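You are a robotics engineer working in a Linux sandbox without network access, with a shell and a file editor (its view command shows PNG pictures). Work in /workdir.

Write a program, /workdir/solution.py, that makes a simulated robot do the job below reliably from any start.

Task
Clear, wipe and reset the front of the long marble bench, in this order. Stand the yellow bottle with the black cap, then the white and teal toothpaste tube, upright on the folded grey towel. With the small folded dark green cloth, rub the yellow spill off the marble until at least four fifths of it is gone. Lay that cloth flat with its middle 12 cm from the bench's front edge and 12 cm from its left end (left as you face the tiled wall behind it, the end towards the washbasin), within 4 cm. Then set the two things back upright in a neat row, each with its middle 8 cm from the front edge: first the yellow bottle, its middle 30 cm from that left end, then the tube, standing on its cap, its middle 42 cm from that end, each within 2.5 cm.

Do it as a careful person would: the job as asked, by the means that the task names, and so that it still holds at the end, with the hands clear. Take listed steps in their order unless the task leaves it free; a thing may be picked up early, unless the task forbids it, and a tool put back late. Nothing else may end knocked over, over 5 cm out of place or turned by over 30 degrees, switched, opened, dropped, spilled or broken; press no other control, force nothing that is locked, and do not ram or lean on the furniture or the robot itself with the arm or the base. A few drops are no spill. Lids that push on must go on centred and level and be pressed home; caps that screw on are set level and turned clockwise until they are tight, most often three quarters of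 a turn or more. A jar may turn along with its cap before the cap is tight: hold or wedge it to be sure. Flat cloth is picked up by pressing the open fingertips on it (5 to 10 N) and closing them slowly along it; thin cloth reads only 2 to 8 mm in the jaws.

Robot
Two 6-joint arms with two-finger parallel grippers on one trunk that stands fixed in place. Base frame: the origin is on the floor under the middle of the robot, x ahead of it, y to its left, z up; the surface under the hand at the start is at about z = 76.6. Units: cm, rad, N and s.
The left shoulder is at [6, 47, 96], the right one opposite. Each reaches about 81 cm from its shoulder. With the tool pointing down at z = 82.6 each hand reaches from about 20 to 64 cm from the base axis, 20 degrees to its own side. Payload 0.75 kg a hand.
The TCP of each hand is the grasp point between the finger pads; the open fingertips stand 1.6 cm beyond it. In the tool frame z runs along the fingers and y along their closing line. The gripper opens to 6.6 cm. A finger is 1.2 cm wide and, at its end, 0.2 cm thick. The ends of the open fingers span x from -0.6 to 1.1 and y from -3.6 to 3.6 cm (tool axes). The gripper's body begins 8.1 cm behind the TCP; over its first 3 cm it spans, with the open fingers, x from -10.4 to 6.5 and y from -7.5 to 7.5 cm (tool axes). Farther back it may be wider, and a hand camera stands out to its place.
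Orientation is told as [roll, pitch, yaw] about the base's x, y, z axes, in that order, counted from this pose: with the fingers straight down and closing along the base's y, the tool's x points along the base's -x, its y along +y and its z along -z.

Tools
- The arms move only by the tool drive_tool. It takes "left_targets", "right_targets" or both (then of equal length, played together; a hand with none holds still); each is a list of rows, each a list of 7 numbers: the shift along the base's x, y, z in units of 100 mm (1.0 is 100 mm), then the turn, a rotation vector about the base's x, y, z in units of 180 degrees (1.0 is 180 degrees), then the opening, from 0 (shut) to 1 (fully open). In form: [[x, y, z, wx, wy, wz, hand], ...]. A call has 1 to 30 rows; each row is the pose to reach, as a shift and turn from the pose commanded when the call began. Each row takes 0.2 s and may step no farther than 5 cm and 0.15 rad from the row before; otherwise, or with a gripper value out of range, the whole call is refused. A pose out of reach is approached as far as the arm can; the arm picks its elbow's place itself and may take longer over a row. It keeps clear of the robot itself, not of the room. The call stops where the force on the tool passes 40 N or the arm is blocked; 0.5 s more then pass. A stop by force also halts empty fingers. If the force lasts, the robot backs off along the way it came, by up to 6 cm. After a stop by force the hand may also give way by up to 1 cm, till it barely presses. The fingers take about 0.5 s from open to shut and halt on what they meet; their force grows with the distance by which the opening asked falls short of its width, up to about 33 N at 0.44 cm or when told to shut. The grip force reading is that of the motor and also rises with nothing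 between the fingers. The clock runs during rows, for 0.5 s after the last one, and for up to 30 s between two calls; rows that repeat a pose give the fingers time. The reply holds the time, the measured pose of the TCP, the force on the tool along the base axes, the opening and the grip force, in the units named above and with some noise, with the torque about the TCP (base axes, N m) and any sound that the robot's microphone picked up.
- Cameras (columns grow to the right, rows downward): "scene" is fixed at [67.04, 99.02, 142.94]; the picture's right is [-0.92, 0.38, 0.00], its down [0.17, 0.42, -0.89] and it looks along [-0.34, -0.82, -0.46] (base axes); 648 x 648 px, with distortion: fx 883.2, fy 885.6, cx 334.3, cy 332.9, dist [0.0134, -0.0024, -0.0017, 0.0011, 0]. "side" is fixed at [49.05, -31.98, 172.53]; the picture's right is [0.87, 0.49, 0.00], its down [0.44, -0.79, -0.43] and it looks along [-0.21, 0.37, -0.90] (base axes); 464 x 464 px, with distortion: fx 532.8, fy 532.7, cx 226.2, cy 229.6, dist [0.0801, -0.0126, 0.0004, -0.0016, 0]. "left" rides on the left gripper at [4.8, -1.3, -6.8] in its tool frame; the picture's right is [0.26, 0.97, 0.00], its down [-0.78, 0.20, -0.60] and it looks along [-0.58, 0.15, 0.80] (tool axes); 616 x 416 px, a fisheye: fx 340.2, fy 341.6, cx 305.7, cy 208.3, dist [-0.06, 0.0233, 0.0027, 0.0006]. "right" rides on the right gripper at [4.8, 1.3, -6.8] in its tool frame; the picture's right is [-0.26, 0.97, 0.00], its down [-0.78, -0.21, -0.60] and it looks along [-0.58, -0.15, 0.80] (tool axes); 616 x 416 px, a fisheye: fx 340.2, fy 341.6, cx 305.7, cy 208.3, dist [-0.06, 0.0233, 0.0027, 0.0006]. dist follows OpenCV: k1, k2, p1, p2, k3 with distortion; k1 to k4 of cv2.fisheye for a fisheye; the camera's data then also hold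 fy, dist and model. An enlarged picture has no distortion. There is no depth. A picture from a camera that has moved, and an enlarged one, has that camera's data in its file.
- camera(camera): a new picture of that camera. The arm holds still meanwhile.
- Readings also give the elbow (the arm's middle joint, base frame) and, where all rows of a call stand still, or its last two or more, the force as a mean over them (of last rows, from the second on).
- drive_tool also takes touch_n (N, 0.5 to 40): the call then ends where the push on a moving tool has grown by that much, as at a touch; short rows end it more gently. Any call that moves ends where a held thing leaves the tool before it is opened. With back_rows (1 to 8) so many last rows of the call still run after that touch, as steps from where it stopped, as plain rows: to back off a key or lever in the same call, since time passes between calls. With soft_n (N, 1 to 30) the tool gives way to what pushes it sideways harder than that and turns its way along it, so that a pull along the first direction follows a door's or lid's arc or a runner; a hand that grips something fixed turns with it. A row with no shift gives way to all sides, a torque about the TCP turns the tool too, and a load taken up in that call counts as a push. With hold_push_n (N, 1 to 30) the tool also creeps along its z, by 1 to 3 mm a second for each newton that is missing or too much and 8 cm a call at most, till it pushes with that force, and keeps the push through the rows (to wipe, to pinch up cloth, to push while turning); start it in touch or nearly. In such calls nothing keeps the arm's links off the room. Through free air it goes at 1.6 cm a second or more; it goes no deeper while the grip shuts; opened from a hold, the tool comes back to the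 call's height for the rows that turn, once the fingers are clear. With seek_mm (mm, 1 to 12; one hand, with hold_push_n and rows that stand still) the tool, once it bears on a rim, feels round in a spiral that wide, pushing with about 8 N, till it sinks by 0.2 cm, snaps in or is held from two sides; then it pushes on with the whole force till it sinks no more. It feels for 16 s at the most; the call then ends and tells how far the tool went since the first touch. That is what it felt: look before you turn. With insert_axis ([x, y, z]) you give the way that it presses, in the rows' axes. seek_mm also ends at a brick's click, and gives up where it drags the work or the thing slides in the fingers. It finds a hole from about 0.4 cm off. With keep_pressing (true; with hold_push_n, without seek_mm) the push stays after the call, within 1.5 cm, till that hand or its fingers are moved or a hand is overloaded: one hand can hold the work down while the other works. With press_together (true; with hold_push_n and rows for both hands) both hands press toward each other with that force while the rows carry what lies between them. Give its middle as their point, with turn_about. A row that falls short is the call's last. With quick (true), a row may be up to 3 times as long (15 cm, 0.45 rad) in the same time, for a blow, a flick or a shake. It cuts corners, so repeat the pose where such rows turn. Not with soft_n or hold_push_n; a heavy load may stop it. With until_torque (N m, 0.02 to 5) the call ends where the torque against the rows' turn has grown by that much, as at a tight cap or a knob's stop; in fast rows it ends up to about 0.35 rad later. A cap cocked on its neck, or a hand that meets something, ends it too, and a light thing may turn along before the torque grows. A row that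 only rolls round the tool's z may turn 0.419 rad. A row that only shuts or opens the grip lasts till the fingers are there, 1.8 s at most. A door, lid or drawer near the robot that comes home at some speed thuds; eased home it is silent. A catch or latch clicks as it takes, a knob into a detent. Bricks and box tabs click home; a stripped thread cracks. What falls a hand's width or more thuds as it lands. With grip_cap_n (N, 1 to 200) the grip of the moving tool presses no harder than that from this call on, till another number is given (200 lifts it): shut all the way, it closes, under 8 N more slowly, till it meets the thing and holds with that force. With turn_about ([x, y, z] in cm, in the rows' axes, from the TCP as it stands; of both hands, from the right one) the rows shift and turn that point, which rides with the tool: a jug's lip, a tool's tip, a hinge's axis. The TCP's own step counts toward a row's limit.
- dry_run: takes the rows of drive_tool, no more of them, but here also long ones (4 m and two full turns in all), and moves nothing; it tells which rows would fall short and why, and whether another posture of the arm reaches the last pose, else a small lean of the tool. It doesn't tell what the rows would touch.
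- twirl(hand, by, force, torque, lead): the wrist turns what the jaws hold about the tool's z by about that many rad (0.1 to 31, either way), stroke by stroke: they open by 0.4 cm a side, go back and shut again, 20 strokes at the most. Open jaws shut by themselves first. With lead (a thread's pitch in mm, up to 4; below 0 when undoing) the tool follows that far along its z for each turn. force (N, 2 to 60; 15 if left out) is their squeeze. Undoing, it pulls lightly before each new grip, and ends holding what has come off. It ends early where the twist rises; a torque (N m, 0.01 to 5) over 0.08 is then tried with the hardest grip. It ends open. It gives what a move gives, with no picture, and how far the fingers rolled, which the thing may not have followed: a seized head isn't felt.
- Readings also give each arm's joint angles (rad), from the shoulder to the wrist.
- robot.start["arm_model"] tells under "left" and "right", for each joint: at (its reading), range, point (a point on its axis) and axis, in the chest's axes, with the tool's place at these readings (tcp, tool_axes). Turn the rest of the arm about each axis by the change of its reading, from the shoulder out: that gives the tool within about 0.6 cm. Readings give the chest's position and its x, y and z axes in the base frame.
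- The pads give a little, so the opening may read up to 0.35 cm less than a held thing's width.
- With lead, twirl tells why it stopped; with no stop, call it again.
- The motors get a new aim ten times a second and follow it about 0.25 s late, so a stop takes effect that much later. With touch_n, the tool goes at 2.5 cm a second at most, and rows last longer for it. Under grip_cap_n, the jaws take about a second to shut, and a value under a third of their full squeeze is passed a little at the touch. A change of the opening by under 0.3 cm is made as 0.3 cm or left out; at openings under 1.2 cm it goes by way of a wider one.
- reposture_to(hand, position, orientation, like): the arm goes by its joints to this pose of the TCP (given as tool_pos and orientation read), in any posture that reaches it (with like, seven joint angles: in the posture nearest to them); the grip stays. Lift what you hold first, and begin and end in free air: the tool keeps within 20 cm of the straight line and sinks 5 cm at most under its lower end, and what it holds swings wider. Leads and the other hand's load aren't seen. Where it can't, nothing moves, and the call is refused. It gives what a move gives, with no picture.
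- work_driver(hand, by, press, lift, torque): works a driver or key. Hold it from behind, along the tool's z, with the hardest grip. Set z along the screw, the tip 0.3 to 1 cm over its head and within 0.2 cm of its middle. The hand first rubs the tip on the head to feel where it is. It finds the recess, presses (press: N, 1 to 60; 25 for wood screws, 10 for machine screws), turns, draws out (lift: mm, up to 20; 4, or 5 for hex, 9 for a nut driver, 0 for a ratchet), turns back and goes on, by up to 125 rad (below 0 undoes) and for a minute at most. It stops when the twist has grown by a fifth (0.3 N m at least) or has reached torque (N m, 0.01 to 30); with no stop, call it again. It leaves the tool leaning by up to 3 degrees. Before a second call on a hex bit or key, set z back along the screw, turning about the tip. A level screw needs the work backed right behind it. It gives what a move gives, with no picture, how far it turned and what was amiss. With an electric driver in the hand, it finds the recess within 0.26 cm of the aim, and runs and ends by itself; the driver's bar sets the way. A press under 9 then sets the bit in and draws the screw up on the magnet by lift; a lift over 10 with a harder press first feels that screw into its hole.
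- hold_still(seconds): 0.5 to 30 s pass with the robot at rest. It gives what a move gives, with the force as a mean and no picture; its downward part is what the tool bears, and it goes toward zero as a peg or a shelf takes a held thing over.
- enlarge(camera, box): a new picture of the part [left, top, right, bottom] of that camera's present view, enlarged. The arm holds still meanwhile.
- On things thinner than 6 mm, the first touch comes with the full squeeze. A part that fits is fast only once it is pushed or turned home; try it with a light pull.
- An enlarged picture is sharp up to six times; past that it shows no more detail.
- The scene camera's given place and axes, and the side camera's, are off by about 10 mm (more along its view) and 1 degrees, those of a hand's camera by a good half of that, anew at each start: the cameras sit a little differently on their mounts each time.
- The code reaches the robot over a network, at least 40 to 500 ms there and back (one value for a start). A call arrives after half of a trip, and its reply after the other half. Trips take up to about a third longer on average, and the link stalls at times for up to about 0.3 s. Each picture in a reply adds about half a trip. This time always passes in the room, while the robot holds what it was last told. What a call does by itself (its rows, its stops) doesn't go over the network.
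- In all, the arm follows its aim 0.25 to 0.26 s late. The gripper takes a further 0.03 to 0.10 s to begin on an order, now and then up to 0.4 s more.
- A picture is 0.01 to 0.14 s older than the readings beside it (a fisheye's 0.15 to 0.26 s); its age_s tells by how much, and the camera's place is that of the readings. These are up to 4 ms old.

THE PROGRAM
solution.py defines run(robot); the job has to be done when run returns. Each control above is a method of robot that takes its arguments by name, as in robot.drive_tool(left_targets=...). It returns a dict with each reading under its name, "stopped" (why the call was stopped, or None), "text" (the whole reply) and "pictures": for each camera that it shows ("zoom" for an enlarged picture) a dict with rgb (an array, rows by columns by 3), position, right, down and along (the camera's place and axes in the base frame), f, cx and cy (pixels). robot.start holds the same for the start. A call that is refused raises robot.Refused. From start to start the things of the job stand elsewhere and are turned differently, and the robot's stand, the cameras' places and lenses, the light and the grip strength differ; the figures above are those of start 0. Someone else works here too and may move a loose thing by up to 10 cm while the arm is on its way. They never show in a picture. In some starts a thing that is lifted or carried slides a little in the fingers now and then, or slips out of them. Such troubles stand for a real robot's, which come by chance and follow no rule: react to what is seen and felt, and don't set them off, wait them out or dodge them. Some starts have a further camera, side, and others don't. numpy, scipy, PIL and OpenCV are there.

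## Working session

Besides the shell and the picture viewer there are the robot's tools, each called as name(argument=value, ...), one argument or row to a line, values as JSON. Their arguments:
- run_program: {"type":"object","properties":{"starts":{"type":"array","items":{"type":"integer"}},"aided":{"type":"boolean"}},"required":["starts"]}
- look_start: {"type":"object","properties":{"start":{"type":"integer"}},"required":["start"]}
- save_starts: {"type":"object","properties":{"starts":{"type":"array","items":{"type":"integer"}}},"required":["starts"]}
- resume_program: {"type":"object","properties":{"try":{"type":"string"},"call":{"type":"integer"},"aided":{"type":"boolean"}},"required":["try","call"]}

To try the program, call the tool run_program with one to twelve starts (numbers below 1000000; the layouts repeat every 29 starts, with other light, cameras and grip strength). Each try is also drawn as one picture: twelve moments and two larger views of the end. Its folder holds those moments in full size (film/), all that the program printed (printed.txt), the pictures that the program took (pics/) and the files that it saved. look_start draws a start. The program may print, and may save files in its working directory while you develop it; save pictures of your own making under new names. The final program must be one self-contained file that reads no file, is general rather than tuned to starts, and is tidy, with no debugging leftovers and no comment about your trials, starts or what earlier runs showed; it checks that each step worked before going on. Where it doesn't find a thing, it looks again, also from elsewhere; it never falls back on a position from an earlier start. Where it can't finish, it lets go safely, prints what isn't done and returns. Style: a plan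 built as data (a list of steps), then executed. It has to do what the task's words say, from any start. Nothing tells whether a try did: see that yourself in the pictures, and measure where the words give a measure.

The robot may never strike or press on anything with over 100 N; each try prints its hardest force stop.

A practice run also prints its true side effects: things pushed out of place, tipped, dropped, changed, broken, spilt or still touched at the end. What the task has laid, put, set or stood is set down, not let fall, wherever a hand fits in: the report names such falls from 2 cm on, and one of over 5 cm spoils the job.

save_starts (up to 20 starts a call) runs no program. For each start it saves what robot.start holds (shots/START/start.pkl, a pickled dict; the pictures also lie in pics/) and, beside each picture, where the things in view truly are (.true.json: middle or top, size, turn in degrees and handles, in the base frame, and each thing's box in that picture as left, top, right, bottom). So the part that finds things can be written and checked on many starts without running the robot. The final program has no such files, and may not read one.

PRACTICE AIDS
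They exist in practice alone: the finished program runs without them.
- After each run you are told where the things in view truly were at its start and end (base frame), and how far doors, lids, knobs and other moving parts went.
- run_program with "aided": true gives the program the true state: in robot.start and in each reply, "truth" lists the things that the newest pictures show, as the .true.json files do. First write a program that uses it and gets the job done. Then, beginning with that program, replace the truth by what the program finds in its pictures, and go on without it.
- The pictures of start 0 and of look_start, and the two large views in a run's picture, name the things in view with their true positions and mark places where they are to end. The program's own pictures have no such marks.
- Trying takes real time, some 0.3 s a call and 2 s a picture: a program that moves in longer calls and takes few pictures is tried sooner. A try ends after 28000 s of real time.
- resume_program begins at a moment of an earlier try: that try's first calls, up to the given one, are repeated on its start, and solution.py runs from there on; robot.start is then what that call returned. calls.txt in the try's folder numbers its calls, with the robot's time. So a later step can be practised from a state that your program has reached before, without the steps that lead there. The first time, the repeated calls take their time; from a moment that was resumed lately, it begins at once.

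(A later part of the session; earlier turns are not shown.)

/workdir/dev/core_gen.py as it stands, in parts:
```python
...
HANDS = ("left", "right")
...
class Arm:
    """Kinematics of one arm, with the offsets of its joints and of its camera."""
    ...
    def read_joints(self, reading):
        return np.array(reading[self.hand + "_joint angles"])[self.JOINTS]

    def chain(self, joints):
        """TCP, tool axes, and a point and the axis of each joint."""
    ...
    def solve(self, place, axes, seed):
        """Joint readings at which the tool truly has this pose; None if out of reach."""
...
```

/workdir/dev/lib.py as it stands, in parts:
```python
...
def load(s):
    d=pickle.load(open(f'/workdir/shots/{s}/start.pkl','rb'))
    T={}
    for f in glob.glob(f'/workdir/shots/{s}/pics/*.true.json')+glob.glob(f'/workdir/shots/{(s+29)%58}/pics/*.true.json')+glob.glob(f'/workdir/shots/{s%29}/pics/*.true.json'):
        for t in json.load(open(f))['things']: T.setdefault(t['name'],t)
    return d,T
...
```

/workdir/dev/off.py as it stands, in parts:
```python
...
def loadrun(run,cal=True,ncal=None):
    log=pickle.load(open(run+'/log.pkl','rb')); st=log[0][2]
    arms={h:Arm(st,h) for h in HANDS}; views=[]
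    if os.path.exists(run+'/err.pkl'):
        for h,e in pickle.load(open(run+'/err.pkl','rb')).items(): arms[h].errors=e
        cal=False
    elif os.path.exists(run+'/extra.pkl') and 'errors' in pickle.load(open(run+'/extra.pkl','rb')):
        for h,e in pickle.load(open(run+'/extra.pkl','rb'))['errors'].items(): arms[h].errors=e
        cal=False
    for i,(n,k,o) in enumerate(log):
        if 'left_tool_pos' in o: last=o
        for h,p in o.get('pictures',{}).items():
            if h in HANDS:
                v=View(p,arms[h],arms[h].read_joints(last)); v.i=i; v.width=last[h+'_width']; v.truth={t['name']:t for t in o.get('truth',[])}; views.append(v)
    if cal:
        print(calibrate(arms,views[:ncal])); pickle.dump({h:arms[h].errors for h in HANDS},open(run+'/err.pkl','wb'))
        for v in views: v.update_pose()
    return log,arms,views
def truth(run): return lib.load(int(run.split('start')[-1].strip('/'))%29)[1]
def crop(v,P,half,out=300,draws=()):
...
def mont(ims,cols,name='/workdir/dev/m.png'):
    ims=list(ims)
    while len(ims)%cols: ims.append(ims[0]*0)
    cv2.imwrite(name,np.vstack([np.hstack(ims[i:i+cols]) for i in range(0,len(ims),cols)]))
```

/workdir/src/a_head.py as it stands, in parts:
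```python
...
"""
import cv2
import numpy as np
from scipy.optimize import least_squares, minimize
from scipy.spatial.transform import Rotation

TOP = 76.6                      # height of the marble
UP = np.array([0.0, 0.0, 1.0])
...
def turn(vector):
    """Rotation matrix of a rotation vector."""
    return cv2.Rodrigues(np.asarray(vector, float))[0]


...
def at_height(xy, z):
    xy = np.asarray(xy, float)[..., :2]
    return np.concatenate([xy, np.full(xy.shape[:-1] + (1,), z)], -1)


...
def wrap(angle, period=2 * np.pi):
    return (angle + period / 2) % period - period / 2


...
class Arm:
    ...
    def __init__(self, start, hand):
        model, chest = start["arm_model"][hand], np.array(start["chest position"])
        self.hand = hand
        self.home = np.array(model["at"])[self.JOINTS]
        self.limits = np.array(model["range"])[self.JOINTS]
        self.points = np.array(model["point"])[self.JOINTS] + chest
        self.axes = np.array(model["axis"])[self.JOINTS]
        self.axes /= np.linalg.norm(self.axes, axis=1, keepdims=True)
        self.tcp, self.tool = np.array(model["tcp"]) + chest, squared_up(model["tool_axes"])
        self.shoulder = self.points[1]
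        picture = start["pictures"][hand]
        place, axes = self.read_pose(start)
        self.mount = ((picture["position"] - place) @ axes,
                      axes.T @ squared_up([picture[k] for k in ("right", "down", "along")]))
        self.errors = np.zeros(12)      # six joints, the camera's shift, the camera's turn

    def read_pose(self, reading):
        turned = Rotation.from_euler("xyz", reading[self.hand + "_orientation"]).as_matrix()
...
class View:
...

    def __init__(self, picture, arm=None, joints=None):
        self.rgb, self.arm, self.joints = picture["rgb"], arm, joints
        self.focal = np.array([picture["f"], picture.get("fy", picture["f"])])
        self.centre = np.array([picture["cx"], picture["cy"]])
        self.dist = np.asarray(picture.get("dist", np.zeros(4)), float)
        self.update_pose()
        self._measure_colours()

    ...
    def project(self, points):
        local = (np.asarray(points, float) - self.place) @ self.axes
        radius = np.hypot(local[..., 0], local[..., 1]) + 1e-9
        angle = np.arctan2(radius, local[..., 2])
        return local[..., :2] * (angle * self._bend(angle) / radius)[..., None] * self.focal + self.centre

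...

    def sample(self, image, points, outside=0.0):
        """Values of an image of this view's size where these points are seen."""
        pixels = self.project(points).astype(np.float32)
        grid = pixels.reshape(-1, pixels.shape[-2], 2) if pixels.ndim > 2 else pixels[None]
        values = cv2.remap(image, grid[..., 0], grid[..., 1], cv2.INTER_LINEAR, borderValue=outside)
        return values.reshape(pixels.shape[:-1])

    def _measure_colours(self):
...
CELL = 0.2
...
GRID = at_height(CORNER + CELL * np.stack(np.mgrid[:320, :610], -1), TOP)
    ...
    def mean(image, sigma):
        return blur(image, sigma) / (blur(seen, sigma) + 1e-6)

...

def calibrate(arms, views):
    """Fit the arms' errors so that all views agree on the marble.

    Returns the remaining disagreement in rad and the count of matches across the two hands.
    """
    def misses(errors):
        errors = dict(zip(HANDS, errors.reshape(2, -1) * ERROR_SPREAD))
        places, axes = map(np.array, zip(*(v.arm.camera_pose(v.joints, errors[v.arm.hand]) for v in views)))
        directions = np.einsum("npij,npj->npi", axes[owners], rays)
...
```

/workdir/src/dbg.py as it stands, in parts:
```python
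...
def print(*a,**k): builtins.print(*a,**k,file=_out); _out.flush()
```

View /workdir/dev/m.png

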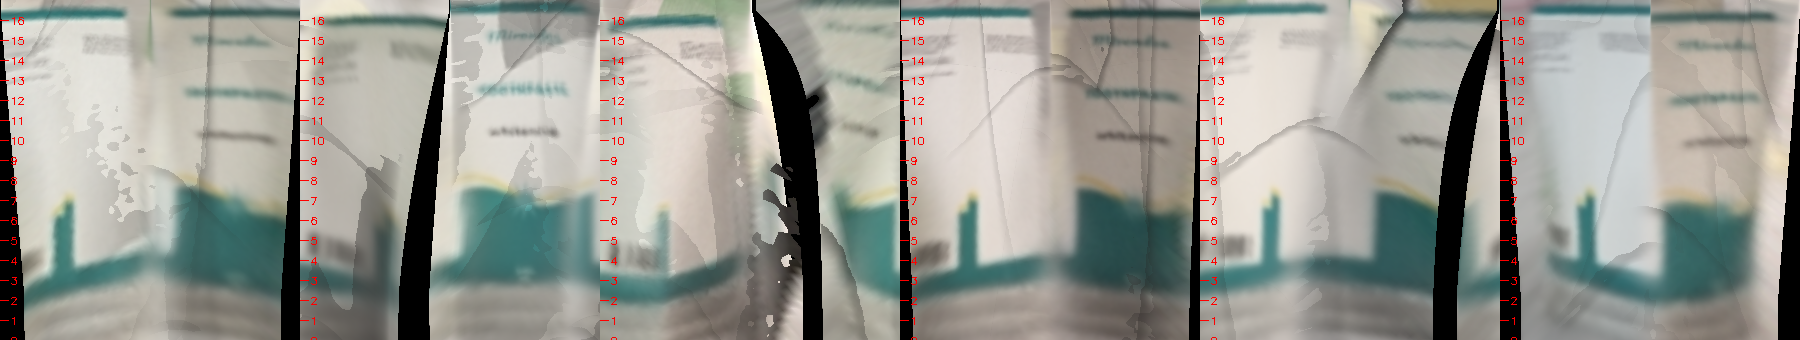

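```bash
cd /workdir && cat > src/b_see.py <<'E'


# -------------------------------------------------------------- perception

def ramp(values, low, high):
    return np.clip((values - low) / (high - low), 0, 1).astype(np.float32)


SHADES = {
    "yellow": lambda v: (ramp(v.yellow - 1.5 * v.red - 0.3 * np.maximum(v.light + 0.2, 0), 0.04, 0.14)
                         * ramp(v.red, -0.15, -0.05)),
    "black": lambda v: ramp(v.light, -0.6, -1.1),
    "teal": lambda v: (ramp(np.minimum(-v.red, -2 * v.yellow), 0.03, 0.35)
                       * ramp(v.yellow - v.red, -0.1, 0.0) * ramp(v.light, -1.7, -1.3)),
    "green": lambda v: ramp(-v.red, 0.15, 0.3) * ramp(v.yellow, 0.02, 0.12),
    "grey": lambda v: (ramp(v.light, -0.08, -0.3) * ramp(v.light, -1.3, -1.0)
                       * ramp(np.hypot(v.red, v.yellow), 0.12, 0.07)),
    "marble": lambda v: ramp(v.light, -0.6, -0.35) * ramp(np.hypot(v.red, v.yellow), 0.11, 0.05),
    "spill": lambda v: np.clip(v.yellow, -0.1, 0.2) * ramp(v.red, -0.1, -0.05) * ramp(v.light, -0.7, -0.5),
}


def marks(weight, heights, towards=(0,), sides=(0,), across=(0,)):
    """Points of a thing: up its axis, towards the camera, to either side, along its own x."""
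    points = [(h, t, s * sign, a) for h in heights for t in towards for s in sides for a in across
              for sign in (1, -1)]
    return np.c_[points, np.full(len(points), weight / len(points))]


def ring(weight, height, radius):
    return np.vstack([marks(weight / 4, [height], [radius * np.cos(a)], [radius * np.sin(a)])
                      for a in (0.2, 0.6, 1.0, 1.3)])


@dataclass(frozen=True, eq=False)
class Tall:
    """A thing that is to stand upright. Its looks are marks where a shade is (+) or is not (-)."""
    name: str
    height: float
    radius: float
    anchor: float           # height of its most telling shade, which is listed first
    looks: dict
    grip_height: float
    grip_force: float
    grip_widths: tuple
    flat: bool              # whether the jaws have to be lined up with it


@dataclass(frozen=True, eq=False)
class Flat:
    """A folded piece of cloth."""
    name: str
    size: tuple
    height: float
    shade: str


BODY, CRIMP = (2, 4, 6, 8, 10, 12), np.linspace(-2.4, 2.4, 7)
BOTTLE = Tall("bottle", 17.1, 2.4, 7.0, {
    "yellow": np.vstack([marks(0.6, BODY, sides=(1.0, 2.0, 2.25)), marks(-0.4, BODY, sides=(2.55, 2.85))]),
    "black": np.vstack([marks(0.2, [16.4], sides=(0.6, 1.05)), marks(-0.15, [16.4], sides=(1.5, 1.9)),
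                        marks(0.1, [17.1], (-0.6, -1.05)), marks(-0.08, [17.2], (-1.5, -2.0)),
                        marks(0.1, (15.9, 16.2), [1.2]), marks(-0.08, (14.9, 15.3), [1.3])]),
}, grip_height=10.9, grip_force=15, grip_widths=(4.0, 5.2), flat=False)
TUBE = Tall("tube", 16.5, 1.8, 3.0, {
    "teal": np.vstack([ring(0.6, 3.0, 1.7), ring(-0.35, 2.0, 1.7), marks(-0.25, [3.0], sides=(2.1, 2.5)),
                       marks(0.4, [16.3], across=CRIMP), marks(-0.2, (15.6, 17.0), across=CRIMP),
                       marks(-0.1, [16.3], across=(-3.2, 3.2))]),
}, grip_height=10.9, grip_force=12, grip_widths=(1.0, 5.2), flat=True)
TOWEL = Flat("towel", (23.8, 17.6), 5.5, "grey")
CLOTH = Flat("cloth", (14.6, 12.6), 2.0, "green")


@dataclass
class Sighting:
    """Where a thing is: the middle of its foot, and its own axes with z along its height."""
    foot: np.ndarray
    axes: np.ndarray
    score: float = 1.0

    @property
    def yaw(self):
        return np.arctan2(self.axes[1, 0], self.axes[0, 0])

    @property
    def tilt(self):
        return np.arccos(np.clip(self.axes[2, 2], -1, 1))


def pose_axes(poses):
    """Axes of poses that are given as the anchor's x, y, z, two tilts and a yaw."""
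    return Rotation.from_euler("yxz", poses[..., 3:]).as_matrix()


def likeness(thing, poses, views):
    """How well the views show the thing at each pose, from 0 to 1."""
    axes = pose_axes(poses)
    upward = axes[:, :, 2]
    total, seen = np.zeros(len(poses)), np.full(len(poses), 0.3)
    for view in views:
        side = np.cross(upward, view.place - poses[:, :3])
        side /= np.linalg.norm(side, axis=1, keepdims=True)
        frame = np.stack([upward, np.cross(side, upward), side, axes[:, :, 0]], 1)
        for shade, table in thing.looks.items():
            points = poses[:, None, :3] + (table[:, :4] - [thing.anchor, 0, 0, 0]) @ frame
            values, visible = view.shade_at(shade, points)
            total += values @ table[:, 4]
            seen += visible @ table[:, 4].clip(0)
    return total / seen


def refine(thing, pose, spread, views):
    """The best pose nearby, by ever narrower random trials."""
    random = np.random.default_rng(0)
    pose, spread = np.array(pose, float), np.array(spread, float)
    for _ in range(9):
        poses = pose + spread * random.standard_normal((160, 6))
        best = poses[np.argsort(-likeness(thing, poses, views))[:16]]
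        pose, spread = best.mean(0), 0.35 * spread + 0.65 * best.std(0)
    axes = pose_axes(pose)
    return Sighting(pose[:3] - thing.anchor * axes[:, 2], axes, likeness(thing, pose[None], views)[0])


def find_tall(thing, views, near=None, radius=np.inf):
    """The thing's best pose, standing or lying, on the marble or at the towel's height."""
    cells = GRID[::3, ::3].reshape(-1, 3)
    if near is not None:
        cells = cells[np.linalg.norm(cells[:, :2] - near[:2], axis=1) < radius]
    found = []
    for level in (TOP, TOP + TOWEL.height):
        for tilt, lift in ((0.0, thing.anchor), (np.pi / 2, thing.radius)):
            anchors = at_height(cells, level + lift)
            samples = [view.shade_at(next(iter(thing.looks)), anchors[:, None]) for view in views]
            values, visible = np.sum(samples, 0)[..., 0]
            anchors = anchors[np.argsort(-values / (visible + 0.5))[:250]]
            yaws = np.arange(24) * np.pi / 12 if tilt else np.arange(6 if thing.flat else 1) * np.pi / 6
            poses = np.array([(*anchor, 0, tilt, yaw) for anchor in anchors for yaw in yaws])
            best = poses[likeness(thing, poses, views).argmax()]
            spread = [0.8, 0.8, 0.2, 0, 0.05, 0.15] if tilt else [0.5, 0.5, 0, 0, 0, 0.6 * thing.flat]
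            found.append(refine(thing, best, spread, views))
    return max(found, key=lambda sighting: sighting.score)


def mosaic(views, shade, z):
    """A shade as seen from straight above, as the mean over the views, and where it is seen."""
    points = at_height(GRID, z)
    weights = [1 / (1 + (np.linalg.norm(points - view.place, axis=-1) / (view.place[2] - z) / 2) ** 6)
               for view in views]
    values, visible = sum(w * np.array(view.shade_at(shade, points)) for w, view in zip(weights, views))
    return (values / (visible + 1e-3)).astype(np.float32), ramp(visible, 0.0, 0.2)


def match_outline(image, seen, inside, reach, yaws, rim=2.5):
    """The place and yaw at which an outline best parts the shade from the rest.

    inside gives the depth of points within the outline, below 0 for those outside.
    """
    offsets = CELL * np.stack(np.mgrid[-reach:reach + 1, -reach:reach + 1], -1)
    best = Sighting(np.zeros(3), np.eye(3), -np.inf)
    for yaw in yaws:
        depth = inside(offsets @ turn(yaw * UP)[:2, :2])
        means = []
        for part in (depth > 0, (depth < 0) & (depth > -rim)):
            kernel = (part / part.sum()).astype(np.float32)
            total, share = (cv2.filter2D(layer, -1, kernel, borderType=cv2.BORDER_CONSTANT)
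                            for layer in (image * seen, seen))
            means.append((total / (share + 0.02), share))
        score = (means[0][0] - means[1][0]) * ramp(np.minimum(means[0][1], means[1][1]), 0.2, 0.5)
        index = np.unravel_index(score.argmax(), score.shape)
        if score[index] > best.score:
            best = Sighting(GRID[index].copy(), turn(yaw * UP), score[index])
    return best


def find_flat(thing, views):
    image, seen = mosaic(views, thing.shade, TOP + 0.6 * thing.height)
    half = np.array(thing.size) / 2
    return match_outline(image, seen, lambda points: (half - np.abs(points)).min(-1),
                         int((np.hypot(*half) + 3) / CELL), np.arange(36) * np.pi / 36)


def find_corner(views):
    """The bench's front left corner; its x runs to the wall, its y out over the left end."""
    def inside(points):
        depth = np.minimum(points[..., 0], -points[..., 1])
        return np.where(depth < 1.5, depth, np.nan)

    image, seen = mosaic(views, "marble", TOP)
    return match_outline(image, seen, inside, int(30 / CELL), np.radians(np.arange(-8, 9)), rim=1.5)
E
python - <<'E'
import re
s=open('/workdir/src/a_head.py').read()
s=s.replace('''import cv2
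import numpy as np
from scipy.optimize import least_squares, minimize
''','''from dataclasses import dataclass

import cv2
import numpy as np
from scipy.optimize import least_squares
''')
s=s.replace('''        self.errors = np.zeros(12)      # six joints, the camera's shift, the camera's turn
''','''        self.errors = np.zeros(12)      # six joints, the camera's shift, the camera's turn
        self.unhidden = np.ones(picture["rgb"].shape[:2], np.float32)   # by the open fingers
''')
s=s.replace('''    def __init__(self, picture, arm=None, joints=None):
        self.rgb, self.arm, self.joints = picture["rgb"], arm, joints
''','''    def __init__(self, picture, arm, joints):
        self.rgb, self.arm, self.joints, self.shades = picture["rgb"], arm, joints, {}
''')
s=s.replace('''    def sample(self, image, points, outside=0.0):
        """Values of an image of this view's size where these points are seen."""
        pixels = self.project(points).astype(np.float32)
        grid = pixels.reshape(-1, pixels.shape[-2], 2) if pixels.ndim > 2 else pixels[None]
        values = cv2.remap(image, grid[..., 0], grid[..., 1], cv2.INTER_LINEAR, borderValue=outside)
        return values.reshape(pixels.shape[:-1])
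''','''    def sample(self, image, points):
        """Values of an image of this view's size where a table of points is seen."""
        return cv2.remap(image, self.project(points).astype(np.float32), None, cv2.INTER_LINEAR)

    def shade_at(self, shade, points):
        """How much of a shade is seen at a table of points, and which of them are in sight."""
        if shade not in self.shades:
            self.shades[shade] = np.dstack([SHADES[shade](self) * self.arm.unhidden, self.arm.unhidden])
        return np.moveaxis(self.sample(self.shades[shade], points), -1, 0)
''')
s=s.replace('''def calibrate(arms, views):''','''def mask_fingers(arm, views):
    """The open fingers are what stays dark in nearly all of a hand's views."""
    dark = np.percentile([view.light for view in views if view.arm is arm], 75, axis=0) < -0.9
    arm.unhidden = 1 - cv2.dilate(dark.astype(np.float32), np.ones((7, 7), np.uint8))


def calibrate(arms, views):''')
open('/workdir/src/a_head.py','w').write(s)
s=open('/workdir/dev/off.py').read()
s=s.replace("    return log,arms,views\n","    if len(views)>=22:\n        for a in arms.values(): mask_fingers(a,views[:22])\n    return log,arms,views\n")
open('/workdir/dev/off.py','w').write(s)
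E
cat > dev/t11.py <<'E'
import sys; sys.path.insert(0,'/workdir/dev')
from off import *
ims=[]
rng=np.random.default_rng(1)
for s in (1,2,3,4,5,7):
    run=f'/workdir/runs/004_start{s}'; log,arms,views=loadrun(run); T=truth(run); F=T['front of the bench']['top']
    for tag,vs in (('all',views),('few',[views[i] for i in (3,6,13,16)]),('two',[views[i] for i in (9,19)])):
        t0=time.time(); out=[]
        for th,n in ((BOTTLE,'hand wash bottle'),(TUBE,'toothpaste tube')):
            f=find_tall(th,vs); out+=[th.name,f.foot-at_height(T[n]['centre'],TOP),'yaw %.0f tilt %.0f s %.2f'%(np.degrees(wrap(f.yaw-np.radians(T[n]['yaw']),np.pi))*th.flat,np.degrees(f.tilt),f.score)]
        for th,n in ((TOWEL,'folded hand towel'),(CLOTH,'folded cleaning cloth')):
            f=find_flat(th,vs); out+=[th.name,(f.foot-T[n]['centre'])[:2],'yaw %.0f s %.2f'%(np.degrees(wrap(f.yaw-np.radians(T[n]['yaw']),np.pi)),f.score)]
        f=find_corner(vs); out+=['corner',f.foot[:2]-[F[0]-13,F[1]+67],'%.0f %.2f'%(np.degrees(f.yaw),f.score)]
        print(s,tag,*out,'%.1fs'%(time.time()-t0))
    row=[]
    for sh,z,k in (('grey',80,1),('marble',TOP,1),('green',78,1),('spill',TOP,5)):
        im,seen=mosaic(views,sh,z); row.append(np.dstack([np.clip(im*k,0,1)*255]*2+[np.maximum(np.clip(im*k,0,1),(1-seen)*.4)*255])[::-1,::-1].astype(np.uint8))
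    ims+=[cv2.resize(r,None,fx=.75,fy=.75,interpolation=cv2.INTER_AREA) for r in row]
mont(ims,4)
E
python dev/t11.py
```

```text
1 all bottle [0.35 0.1  0.  ] yaw 0 tilt 0 s 0.73 tube [0.33 0.13 0.  ] yaw 1 tilt 0 s 0.70 towel [ 0.5 -0.1] yaw 3 s 0.62 cloth [0.2 0.4] yaw 0 s 0.85 corner [0.2 0.2] 0 0.91 11.8s
1 few bottle [0.48 0.05 0.  ] yaw 0 tilt 0 s 0.63 tube [0.3  0.09 0.  ] yaw 3 tilt 0 s 0.74 towel [ 0.5 -0.3] yaw -2 s 0.60 cloth [0.2 0.4] yaw 0 s 0.89 corner [0.4 0. ] 0 0.85 5.2s
1 two bottle [0.25 0.12 0.  ] yaw 0 tilt 0 s 0.65 tube [0.36 0.21 0.  ] yaw -46 tilt 0 s 0.67 towel [ 1.1 -0.5] yaw -2 s 0.54 cloth [-0.2  0.2] yaw 0 s 0.91 corner [0.  0.2] 0 0.93 4.5s
2 all bottle [ 0.3  -0.17  0.  ] yaw -0 tilt 0 s 0.71 tube [ 0.18 -0.23  0.  ] yaw -0 tilt 0 s 0.56 towel [ 0.2 -0.4] yaw -2 s 0.63 cloth [-0.1 -0.3] yaw 0 s 0.87 corner [ 0.2 -0.2] 0 0.86 10.4s
2 few bottle [ 0.27 -0.24  0.  ] yaw -0 tilt 0 s 0.65 tube [ 0.16 -0.3   0.  ] yaw 1 tilt 0 s 0.56 towel [1.2 0.2] yaw 3 s 0.48 cloth [-0.1 -0.5] yaw 0 s 0.88 corner [ 0.2 -0.2] 0 0.80 5.0s
2 two bottle [ 0.13 -0.18  0.  ] yaw -0 tilt 0 s 0.66 tube [ 0.16 -0.2   0.  ] yaw -3 tilt 0 s 0.68 towel [ 0.  -0.8] yaw -2 s 0.66 cloth [-0.3 -0.3] yaw 0 s 0.87 corner [ 0.4 -0.2] 0 0.86 4.3s
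3 all bottle [-0.52  0.2   0.  ] yaw 0 tilt 0 s 0.69 tube [-0.45  0.24  0.  ] yaw 0 tilt 0 s 0.60 towel [-0.7  0. ] yaw -3 s 0.60 cloth [-0.8  0.2] yaw -1 s 0.89 corner [-0.4  0.2] 0 0.80 10.1s
3 few bottle [-0.51  0.2   0.  ] yaw 0 tilt 0 s 0.65 tube [-0.51  0.22  0.  ] yaw 0 tilt 0 s 0.46 towel [-1.3 -0.2] yaw -3 s 0.58 cloth [-0.8  0.2] yaw -1 s 0.87 corner [-0.4  0. ] 0 0.70 4.9s
3 two bottle [-0.59  0.24  0.  ] yaw 0 tilt 0 s 0.64 tube [-0.5   0.19  0.  ] yaw -16 tilt 0 s 0.67 towel [-1.9  0. ] yaw 2 s 0.72 cloth [-1.   0.2] yaw -1 s 0.81 corner [-0.6  0.2] 0 0.88 4.4s
4 all bottle [ 0.31 -0.02  0.  ] yaw 0 tilt 0 s 0.69 tube [0.22 0.01 0.  ] yaw 0 tilt 0 s 0.69 towel [ 0.4 -0.3] yaw 0 s 0.68 cloth [0.  0.2] yaw 0 s 0.87 corner [0.2 0. ] 0 0.91 11.2s
4 few bottle [0.25 0.06 0.  ] yaw 0 tilt 0 s 0.64 tube [0.21 0.04 0.  ] yaw 0 tilt 0 s 0.75 towel [ 0.4 -0.7] yaw -5 s 0.69 cloth [0.  0.2] yaw 0 s 0.88 corner [0.2 0.2] 0 0.81 5.5s
4 two bottle [ 0.32 -0.08  0.  ] yaw 0 tilt 0 s 0.64 tube [ 0.24 -0.16  0.  ] yaw 3 tilt 0 s 0.65 towel [0.4 0.1] yaw 5 s 0.64 cloth [-0.2  0. ] yaw 0 s 0.88 corner [0.2 0. ] 0 0.92 4.9s
5 all bottle [0.22 0.12 0.  ] yaw 0 tilt 0 s 0.72 tube [0.23 0.15 0.  ] yaw 1 tilt 0 s 0.54 towel [ 0.  -0.2] yaw -1 s 0.63 cloth [0.  0.2] yaw 0 s 0.86 corner [0.2 0.2] 0 0.85 11.0s
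5 few bottle [0.25 0.1  0.  ] yaw 0 tilt 0 s 0.64 tube [0.31 0.14 0.  ] yaw 1 tilt 0 s 0.51 towel [1. 0.] yaw 4 s 0.51 cloth [0.  0.4] yaw 0 s 0.87 corner [0.4 0. ] 0 0.84 5.2s
5 two bottle [0.12 0.1  0.  ] yaw 0 tilt 0 s 0.71 tube [0.17 0.18 0.  ] yaw 89 tilt 0 s 0.67 towel [-1.2 -0.2] yaw -1 s 0.73 cloth [-0.2  0.2] yaw 0 s 0.89 corner [0.2 0.2] 0 0.92 4.4s
7 all bottle [-0.47 -0.24  0.  ] yaw -0 tilt 0 s 0.69 tube [-0.49 -0.22  0.  ] yaw 1 tilt 0 s 0.71 towel [-0.4 -0.8] yaw -3 s 0.65 cloth [-0.8  0. ] yaw 0 s 0.84 corner [-0.6 -0.2] 0 0.90 10.1s
7 few bottle [-0.36 -0.32  0.  ] yaw -0 tilt 0 s 0.66 tube [-0.47 -0.28  0.  ] yaw 1 tilt 0 s 0.75 towel [ 0.8 -0.6] yaw 2 s 0.52 cloth [-0.8  0. ] yaw 0 s 0.88 corner [-0.4 -0.4] 0 0.86 5.0s
7 two bottle [-0.11 -0.17  0.  ] yaw -0 tilt 0 s 0.61 tube [-0.43 -0.18  0.  ] yaw -0 tilt 0 s 0.64 towel [-1.  -0.6] yaw -3 s 0.75 cloth [-0.8  0. ] yaw 0 s 0.91 corner [-0.6 -0.2] 0 0.96 4.5s
```

View /workdir/dev/m.png

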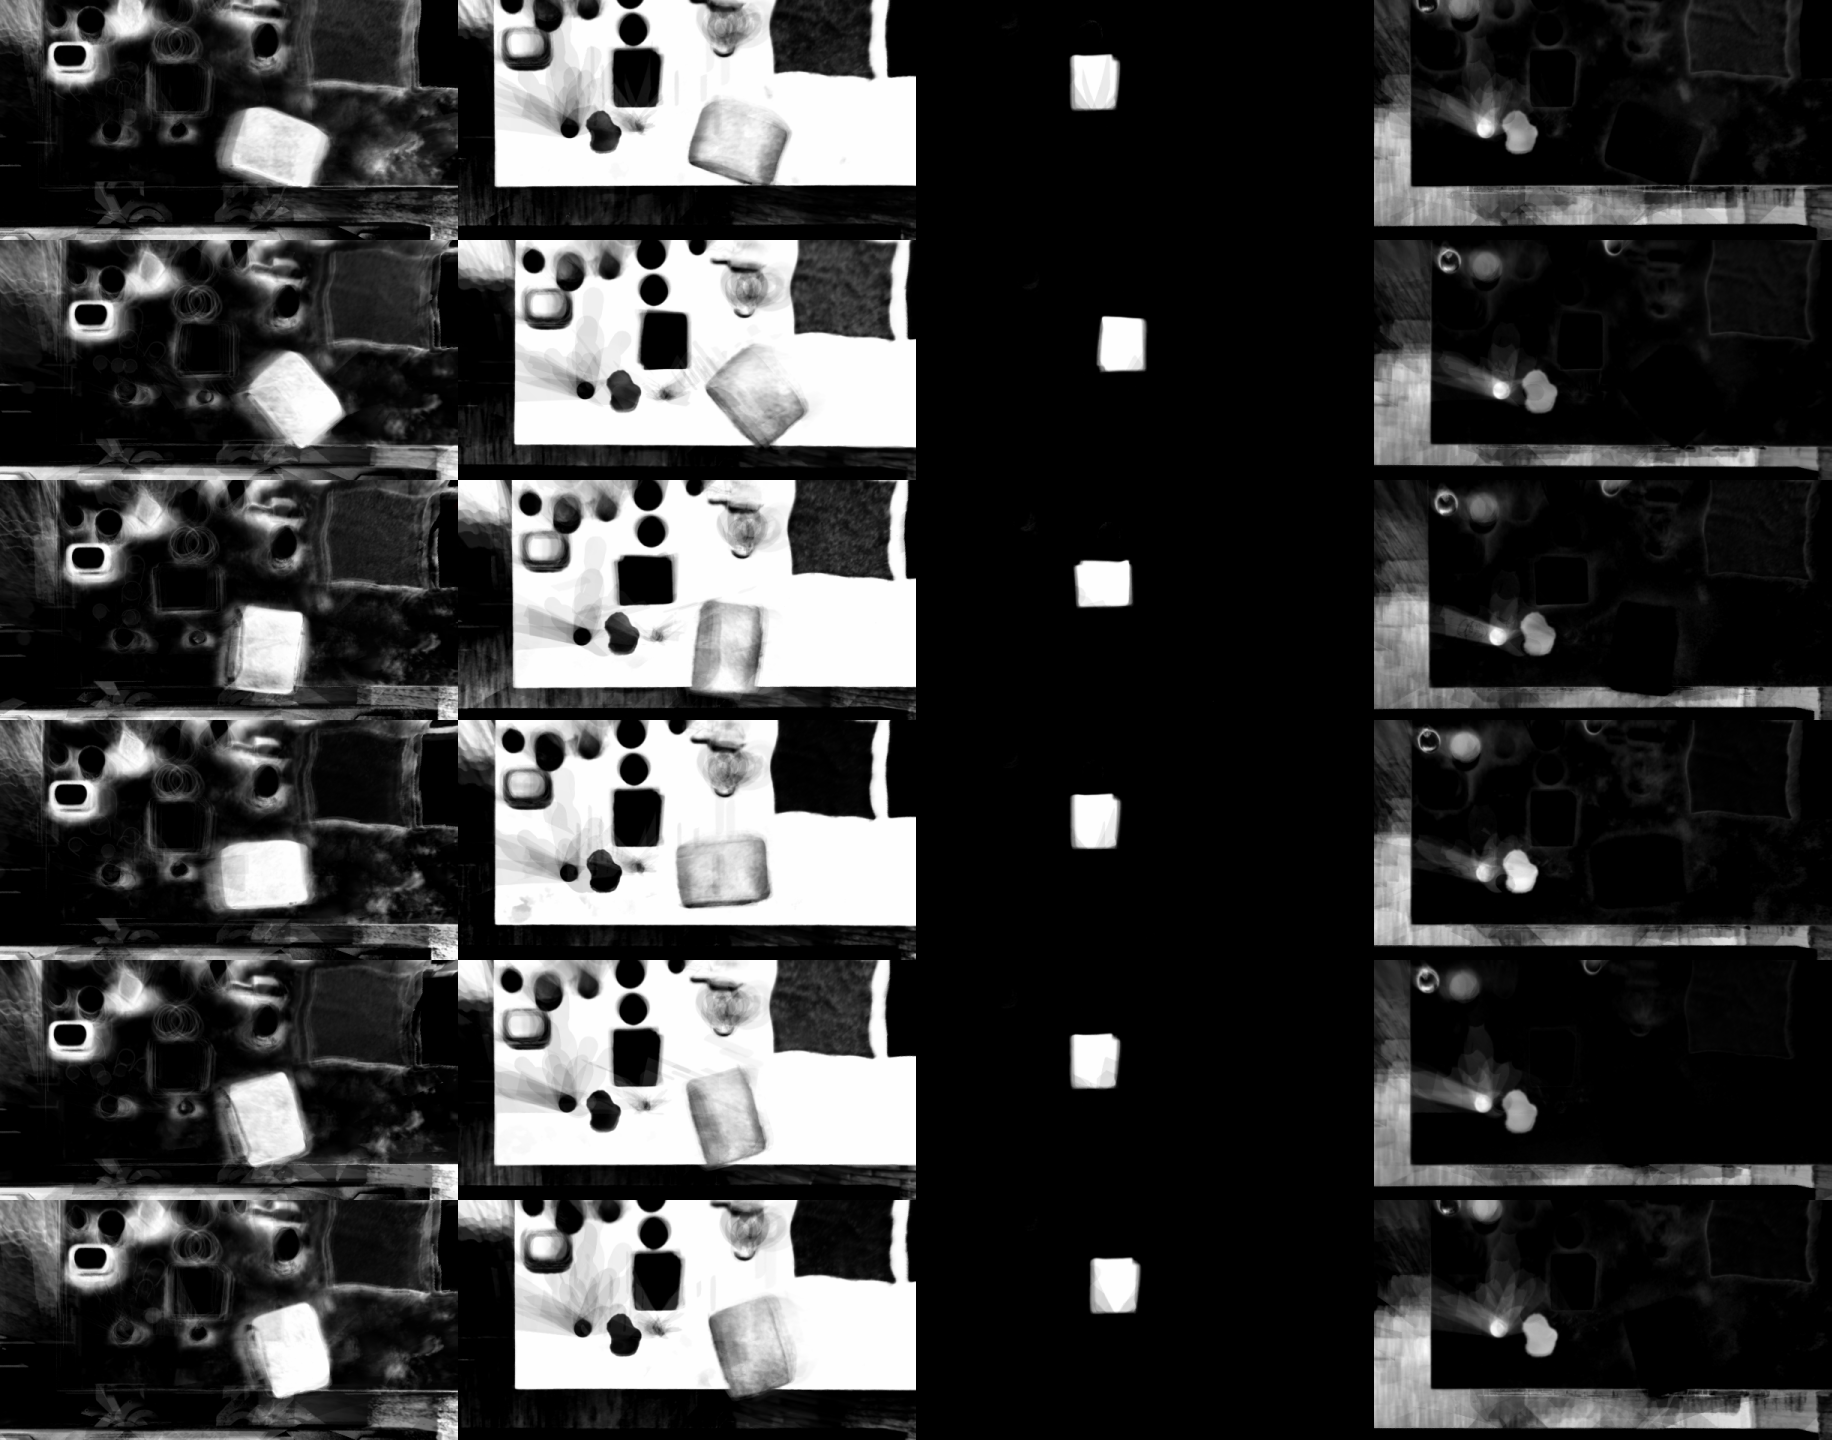

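```bash
cd /workdir && cat > dev/t12.py <<'E'
import sys; sys.path.insert(0,'/workdir/dev')
from off import *
for run in sys.argv[1:]:
  log=pickle.load(open(run+'/log.pkl','rb')); st=log[0][2]
  for h in HANDS:
    a=Arm(st,h); p,R=a.chain(a.read_joints(st))[:2]; qprev=a.read_joints(st); B=[];D=[];Q=[]
    for n,k,o in log[1:]:
        if n=='drive_tool' and h+'_targets' in k:
            r=np.array(k[h+'_targets'][-1]); p=p+10*r[:3]; R=turn(r[3:6]*np.pi)@R
            q=a.read_joints(o); qc=a.solve(p,R,q)
            if qc is None: print('none'); continue
            B.append(qc-q); D.append(q-qprev); Q.append(q); qprev=q
    B=np.array(B)*1000;D=np.array(D)
    print(run[-10:],h,len(B))
    for j in range(6):
        up,dn=B[D[:,j]>0.03,j],B[D[:,j]<-0.03,j]
        f=lambda x: '%6.1f +-%4.1f (%d)'%(np.median(x),1.48*np.median(np.abs(x-np.median(x))),len(x)) if len(x) else '-'
        print('   j',j,'up',f(up),' down',f(dn))
E
python dev/t12.py runs/007_start1 runs/004_start2 runs/004_start5
```

```text
007_start1 left 21
   j 0 up    8.8 +- 2.6 (3)  down    5.9 +- 3.4 (2)
   j 1 up    7.1 +- 4.7 (4)  down  -25.1 +- 5.9 (5)
   j 2 up   -0.0 +- 3.6 (6)  down  -20.2 +- 0.4 (3)
   j 3 up  -13.2 +- 0.0 (1)  down  -17.9 +- 0.0 (1)
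   j 4 up    3.6 +- 5.5 (4)  down   -4.9 +- 9.3 (6)
   j 5 up   18.5 +- 0.0 (1)  down   11.7 +-11.4 (3)
007_start1 right 130
   j 0 up   12.6 +- 2.4 (9)  down   10.3 +- 3.1 (9)
   j 1 up   14.1 +-11.4 (19)  down  -16.1 +-23.0 (16)
   j 2 up   11.6 +-17.3 (23)  down    1.3 +-11.8 (23)
   j 3 up  -19.5 +- 2.7 (6)  down  -17.7 +- 7.2 (5)
   j 4 up  -19.1 +-21.9 (22)  down  -25.5 +-22.1 (26)
   j 5 up    9.1 +- 7.0 (7)  down   10.2 +- 6.9 (9)
004_start2 left 11
   j 0 up    6.6 +- 4.9 (6)  down    6.7 +- 2.4 (5)
   j 1 up   11.0 +- 0.3 (5)  down  -11.9 +- 5.7 (4)
   j 2 up   14.8 +-11.1 (7)  down  -10.4 +- 7.2 (4)
   j 3 up  -15.8 +- 3.9 (3)  down  -17.5 +- 1.7 (5)
   j 4 up   -0.1 +- 4.5 (5)  down  -15.2 +-13.1 (5)
   j 5 up    6.3 +- 7.0 (4)  down    6.2 +- 6.5 (6)
004_start2 right 34
   j 0 up   12.0 +- 4.4 (5)  down    8.2 +- 2.3 (5)
   j 1 up   11.5 +- 9.5 (4)  down  -12.9 +- 2.5 (4)
   j 2 up   15.4 +-13.7 (6)  down  -12.0 +- 9.1 (5)
   j 3 up  -18.6 +- 3.2 (3)  down  -19.5 +- 2.3 (4)
   j 4 up   -7.5 +-15.1 (6)  down  -17.2 +-13.1 (7)
   j 5 up   23.0 +-26.4 (3)  down    6.8 +- 9.5 (7)
004_start5 left 11
   j 0 up    8.5 +- 9.6 (6)  down    7.7 +- 7.7 (5)
   j 1 up   10.9 +- 2.5 (6)  down  -15.5 +-11.0 (4)
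   j 2 up   14.4 +- 7.8 (7)  down   -9.6 +-12.0 (4)
   j 3 up  -14.7 +- 6.5 (3)  down  -18.7 +- 5.1 (5)
   j 4 up   -2.4 +- 9.4 (6)  down  -18.8 +-10.2 (5)
   j 5 up    8.4 +- 9.9 (4)  down   10.6 +- 6.4 (6)
004_start5 right 27
   j 0 up    8.2 +- 5.8 (5)  down    8.0 +- 9.4 (5)
   j 1 up   10.3 +- 8.1 (4)  down  -11.8 +-13.2 (6)
   j 2 up   24.6 +- 1.1 (5)  down    6.9 +- 4.7 (5)
   j 3 up  -12.3 +- 7.9 (4)  down  -25.7 +- 7.3 (5)
   j 4 up  -13.1 +- 7.6 (6)  down  -32.5 +-15.1 (7)
   j 5 up   23.4 +-16.3 (4)  down    6.1 +- 9.8 (8)
```

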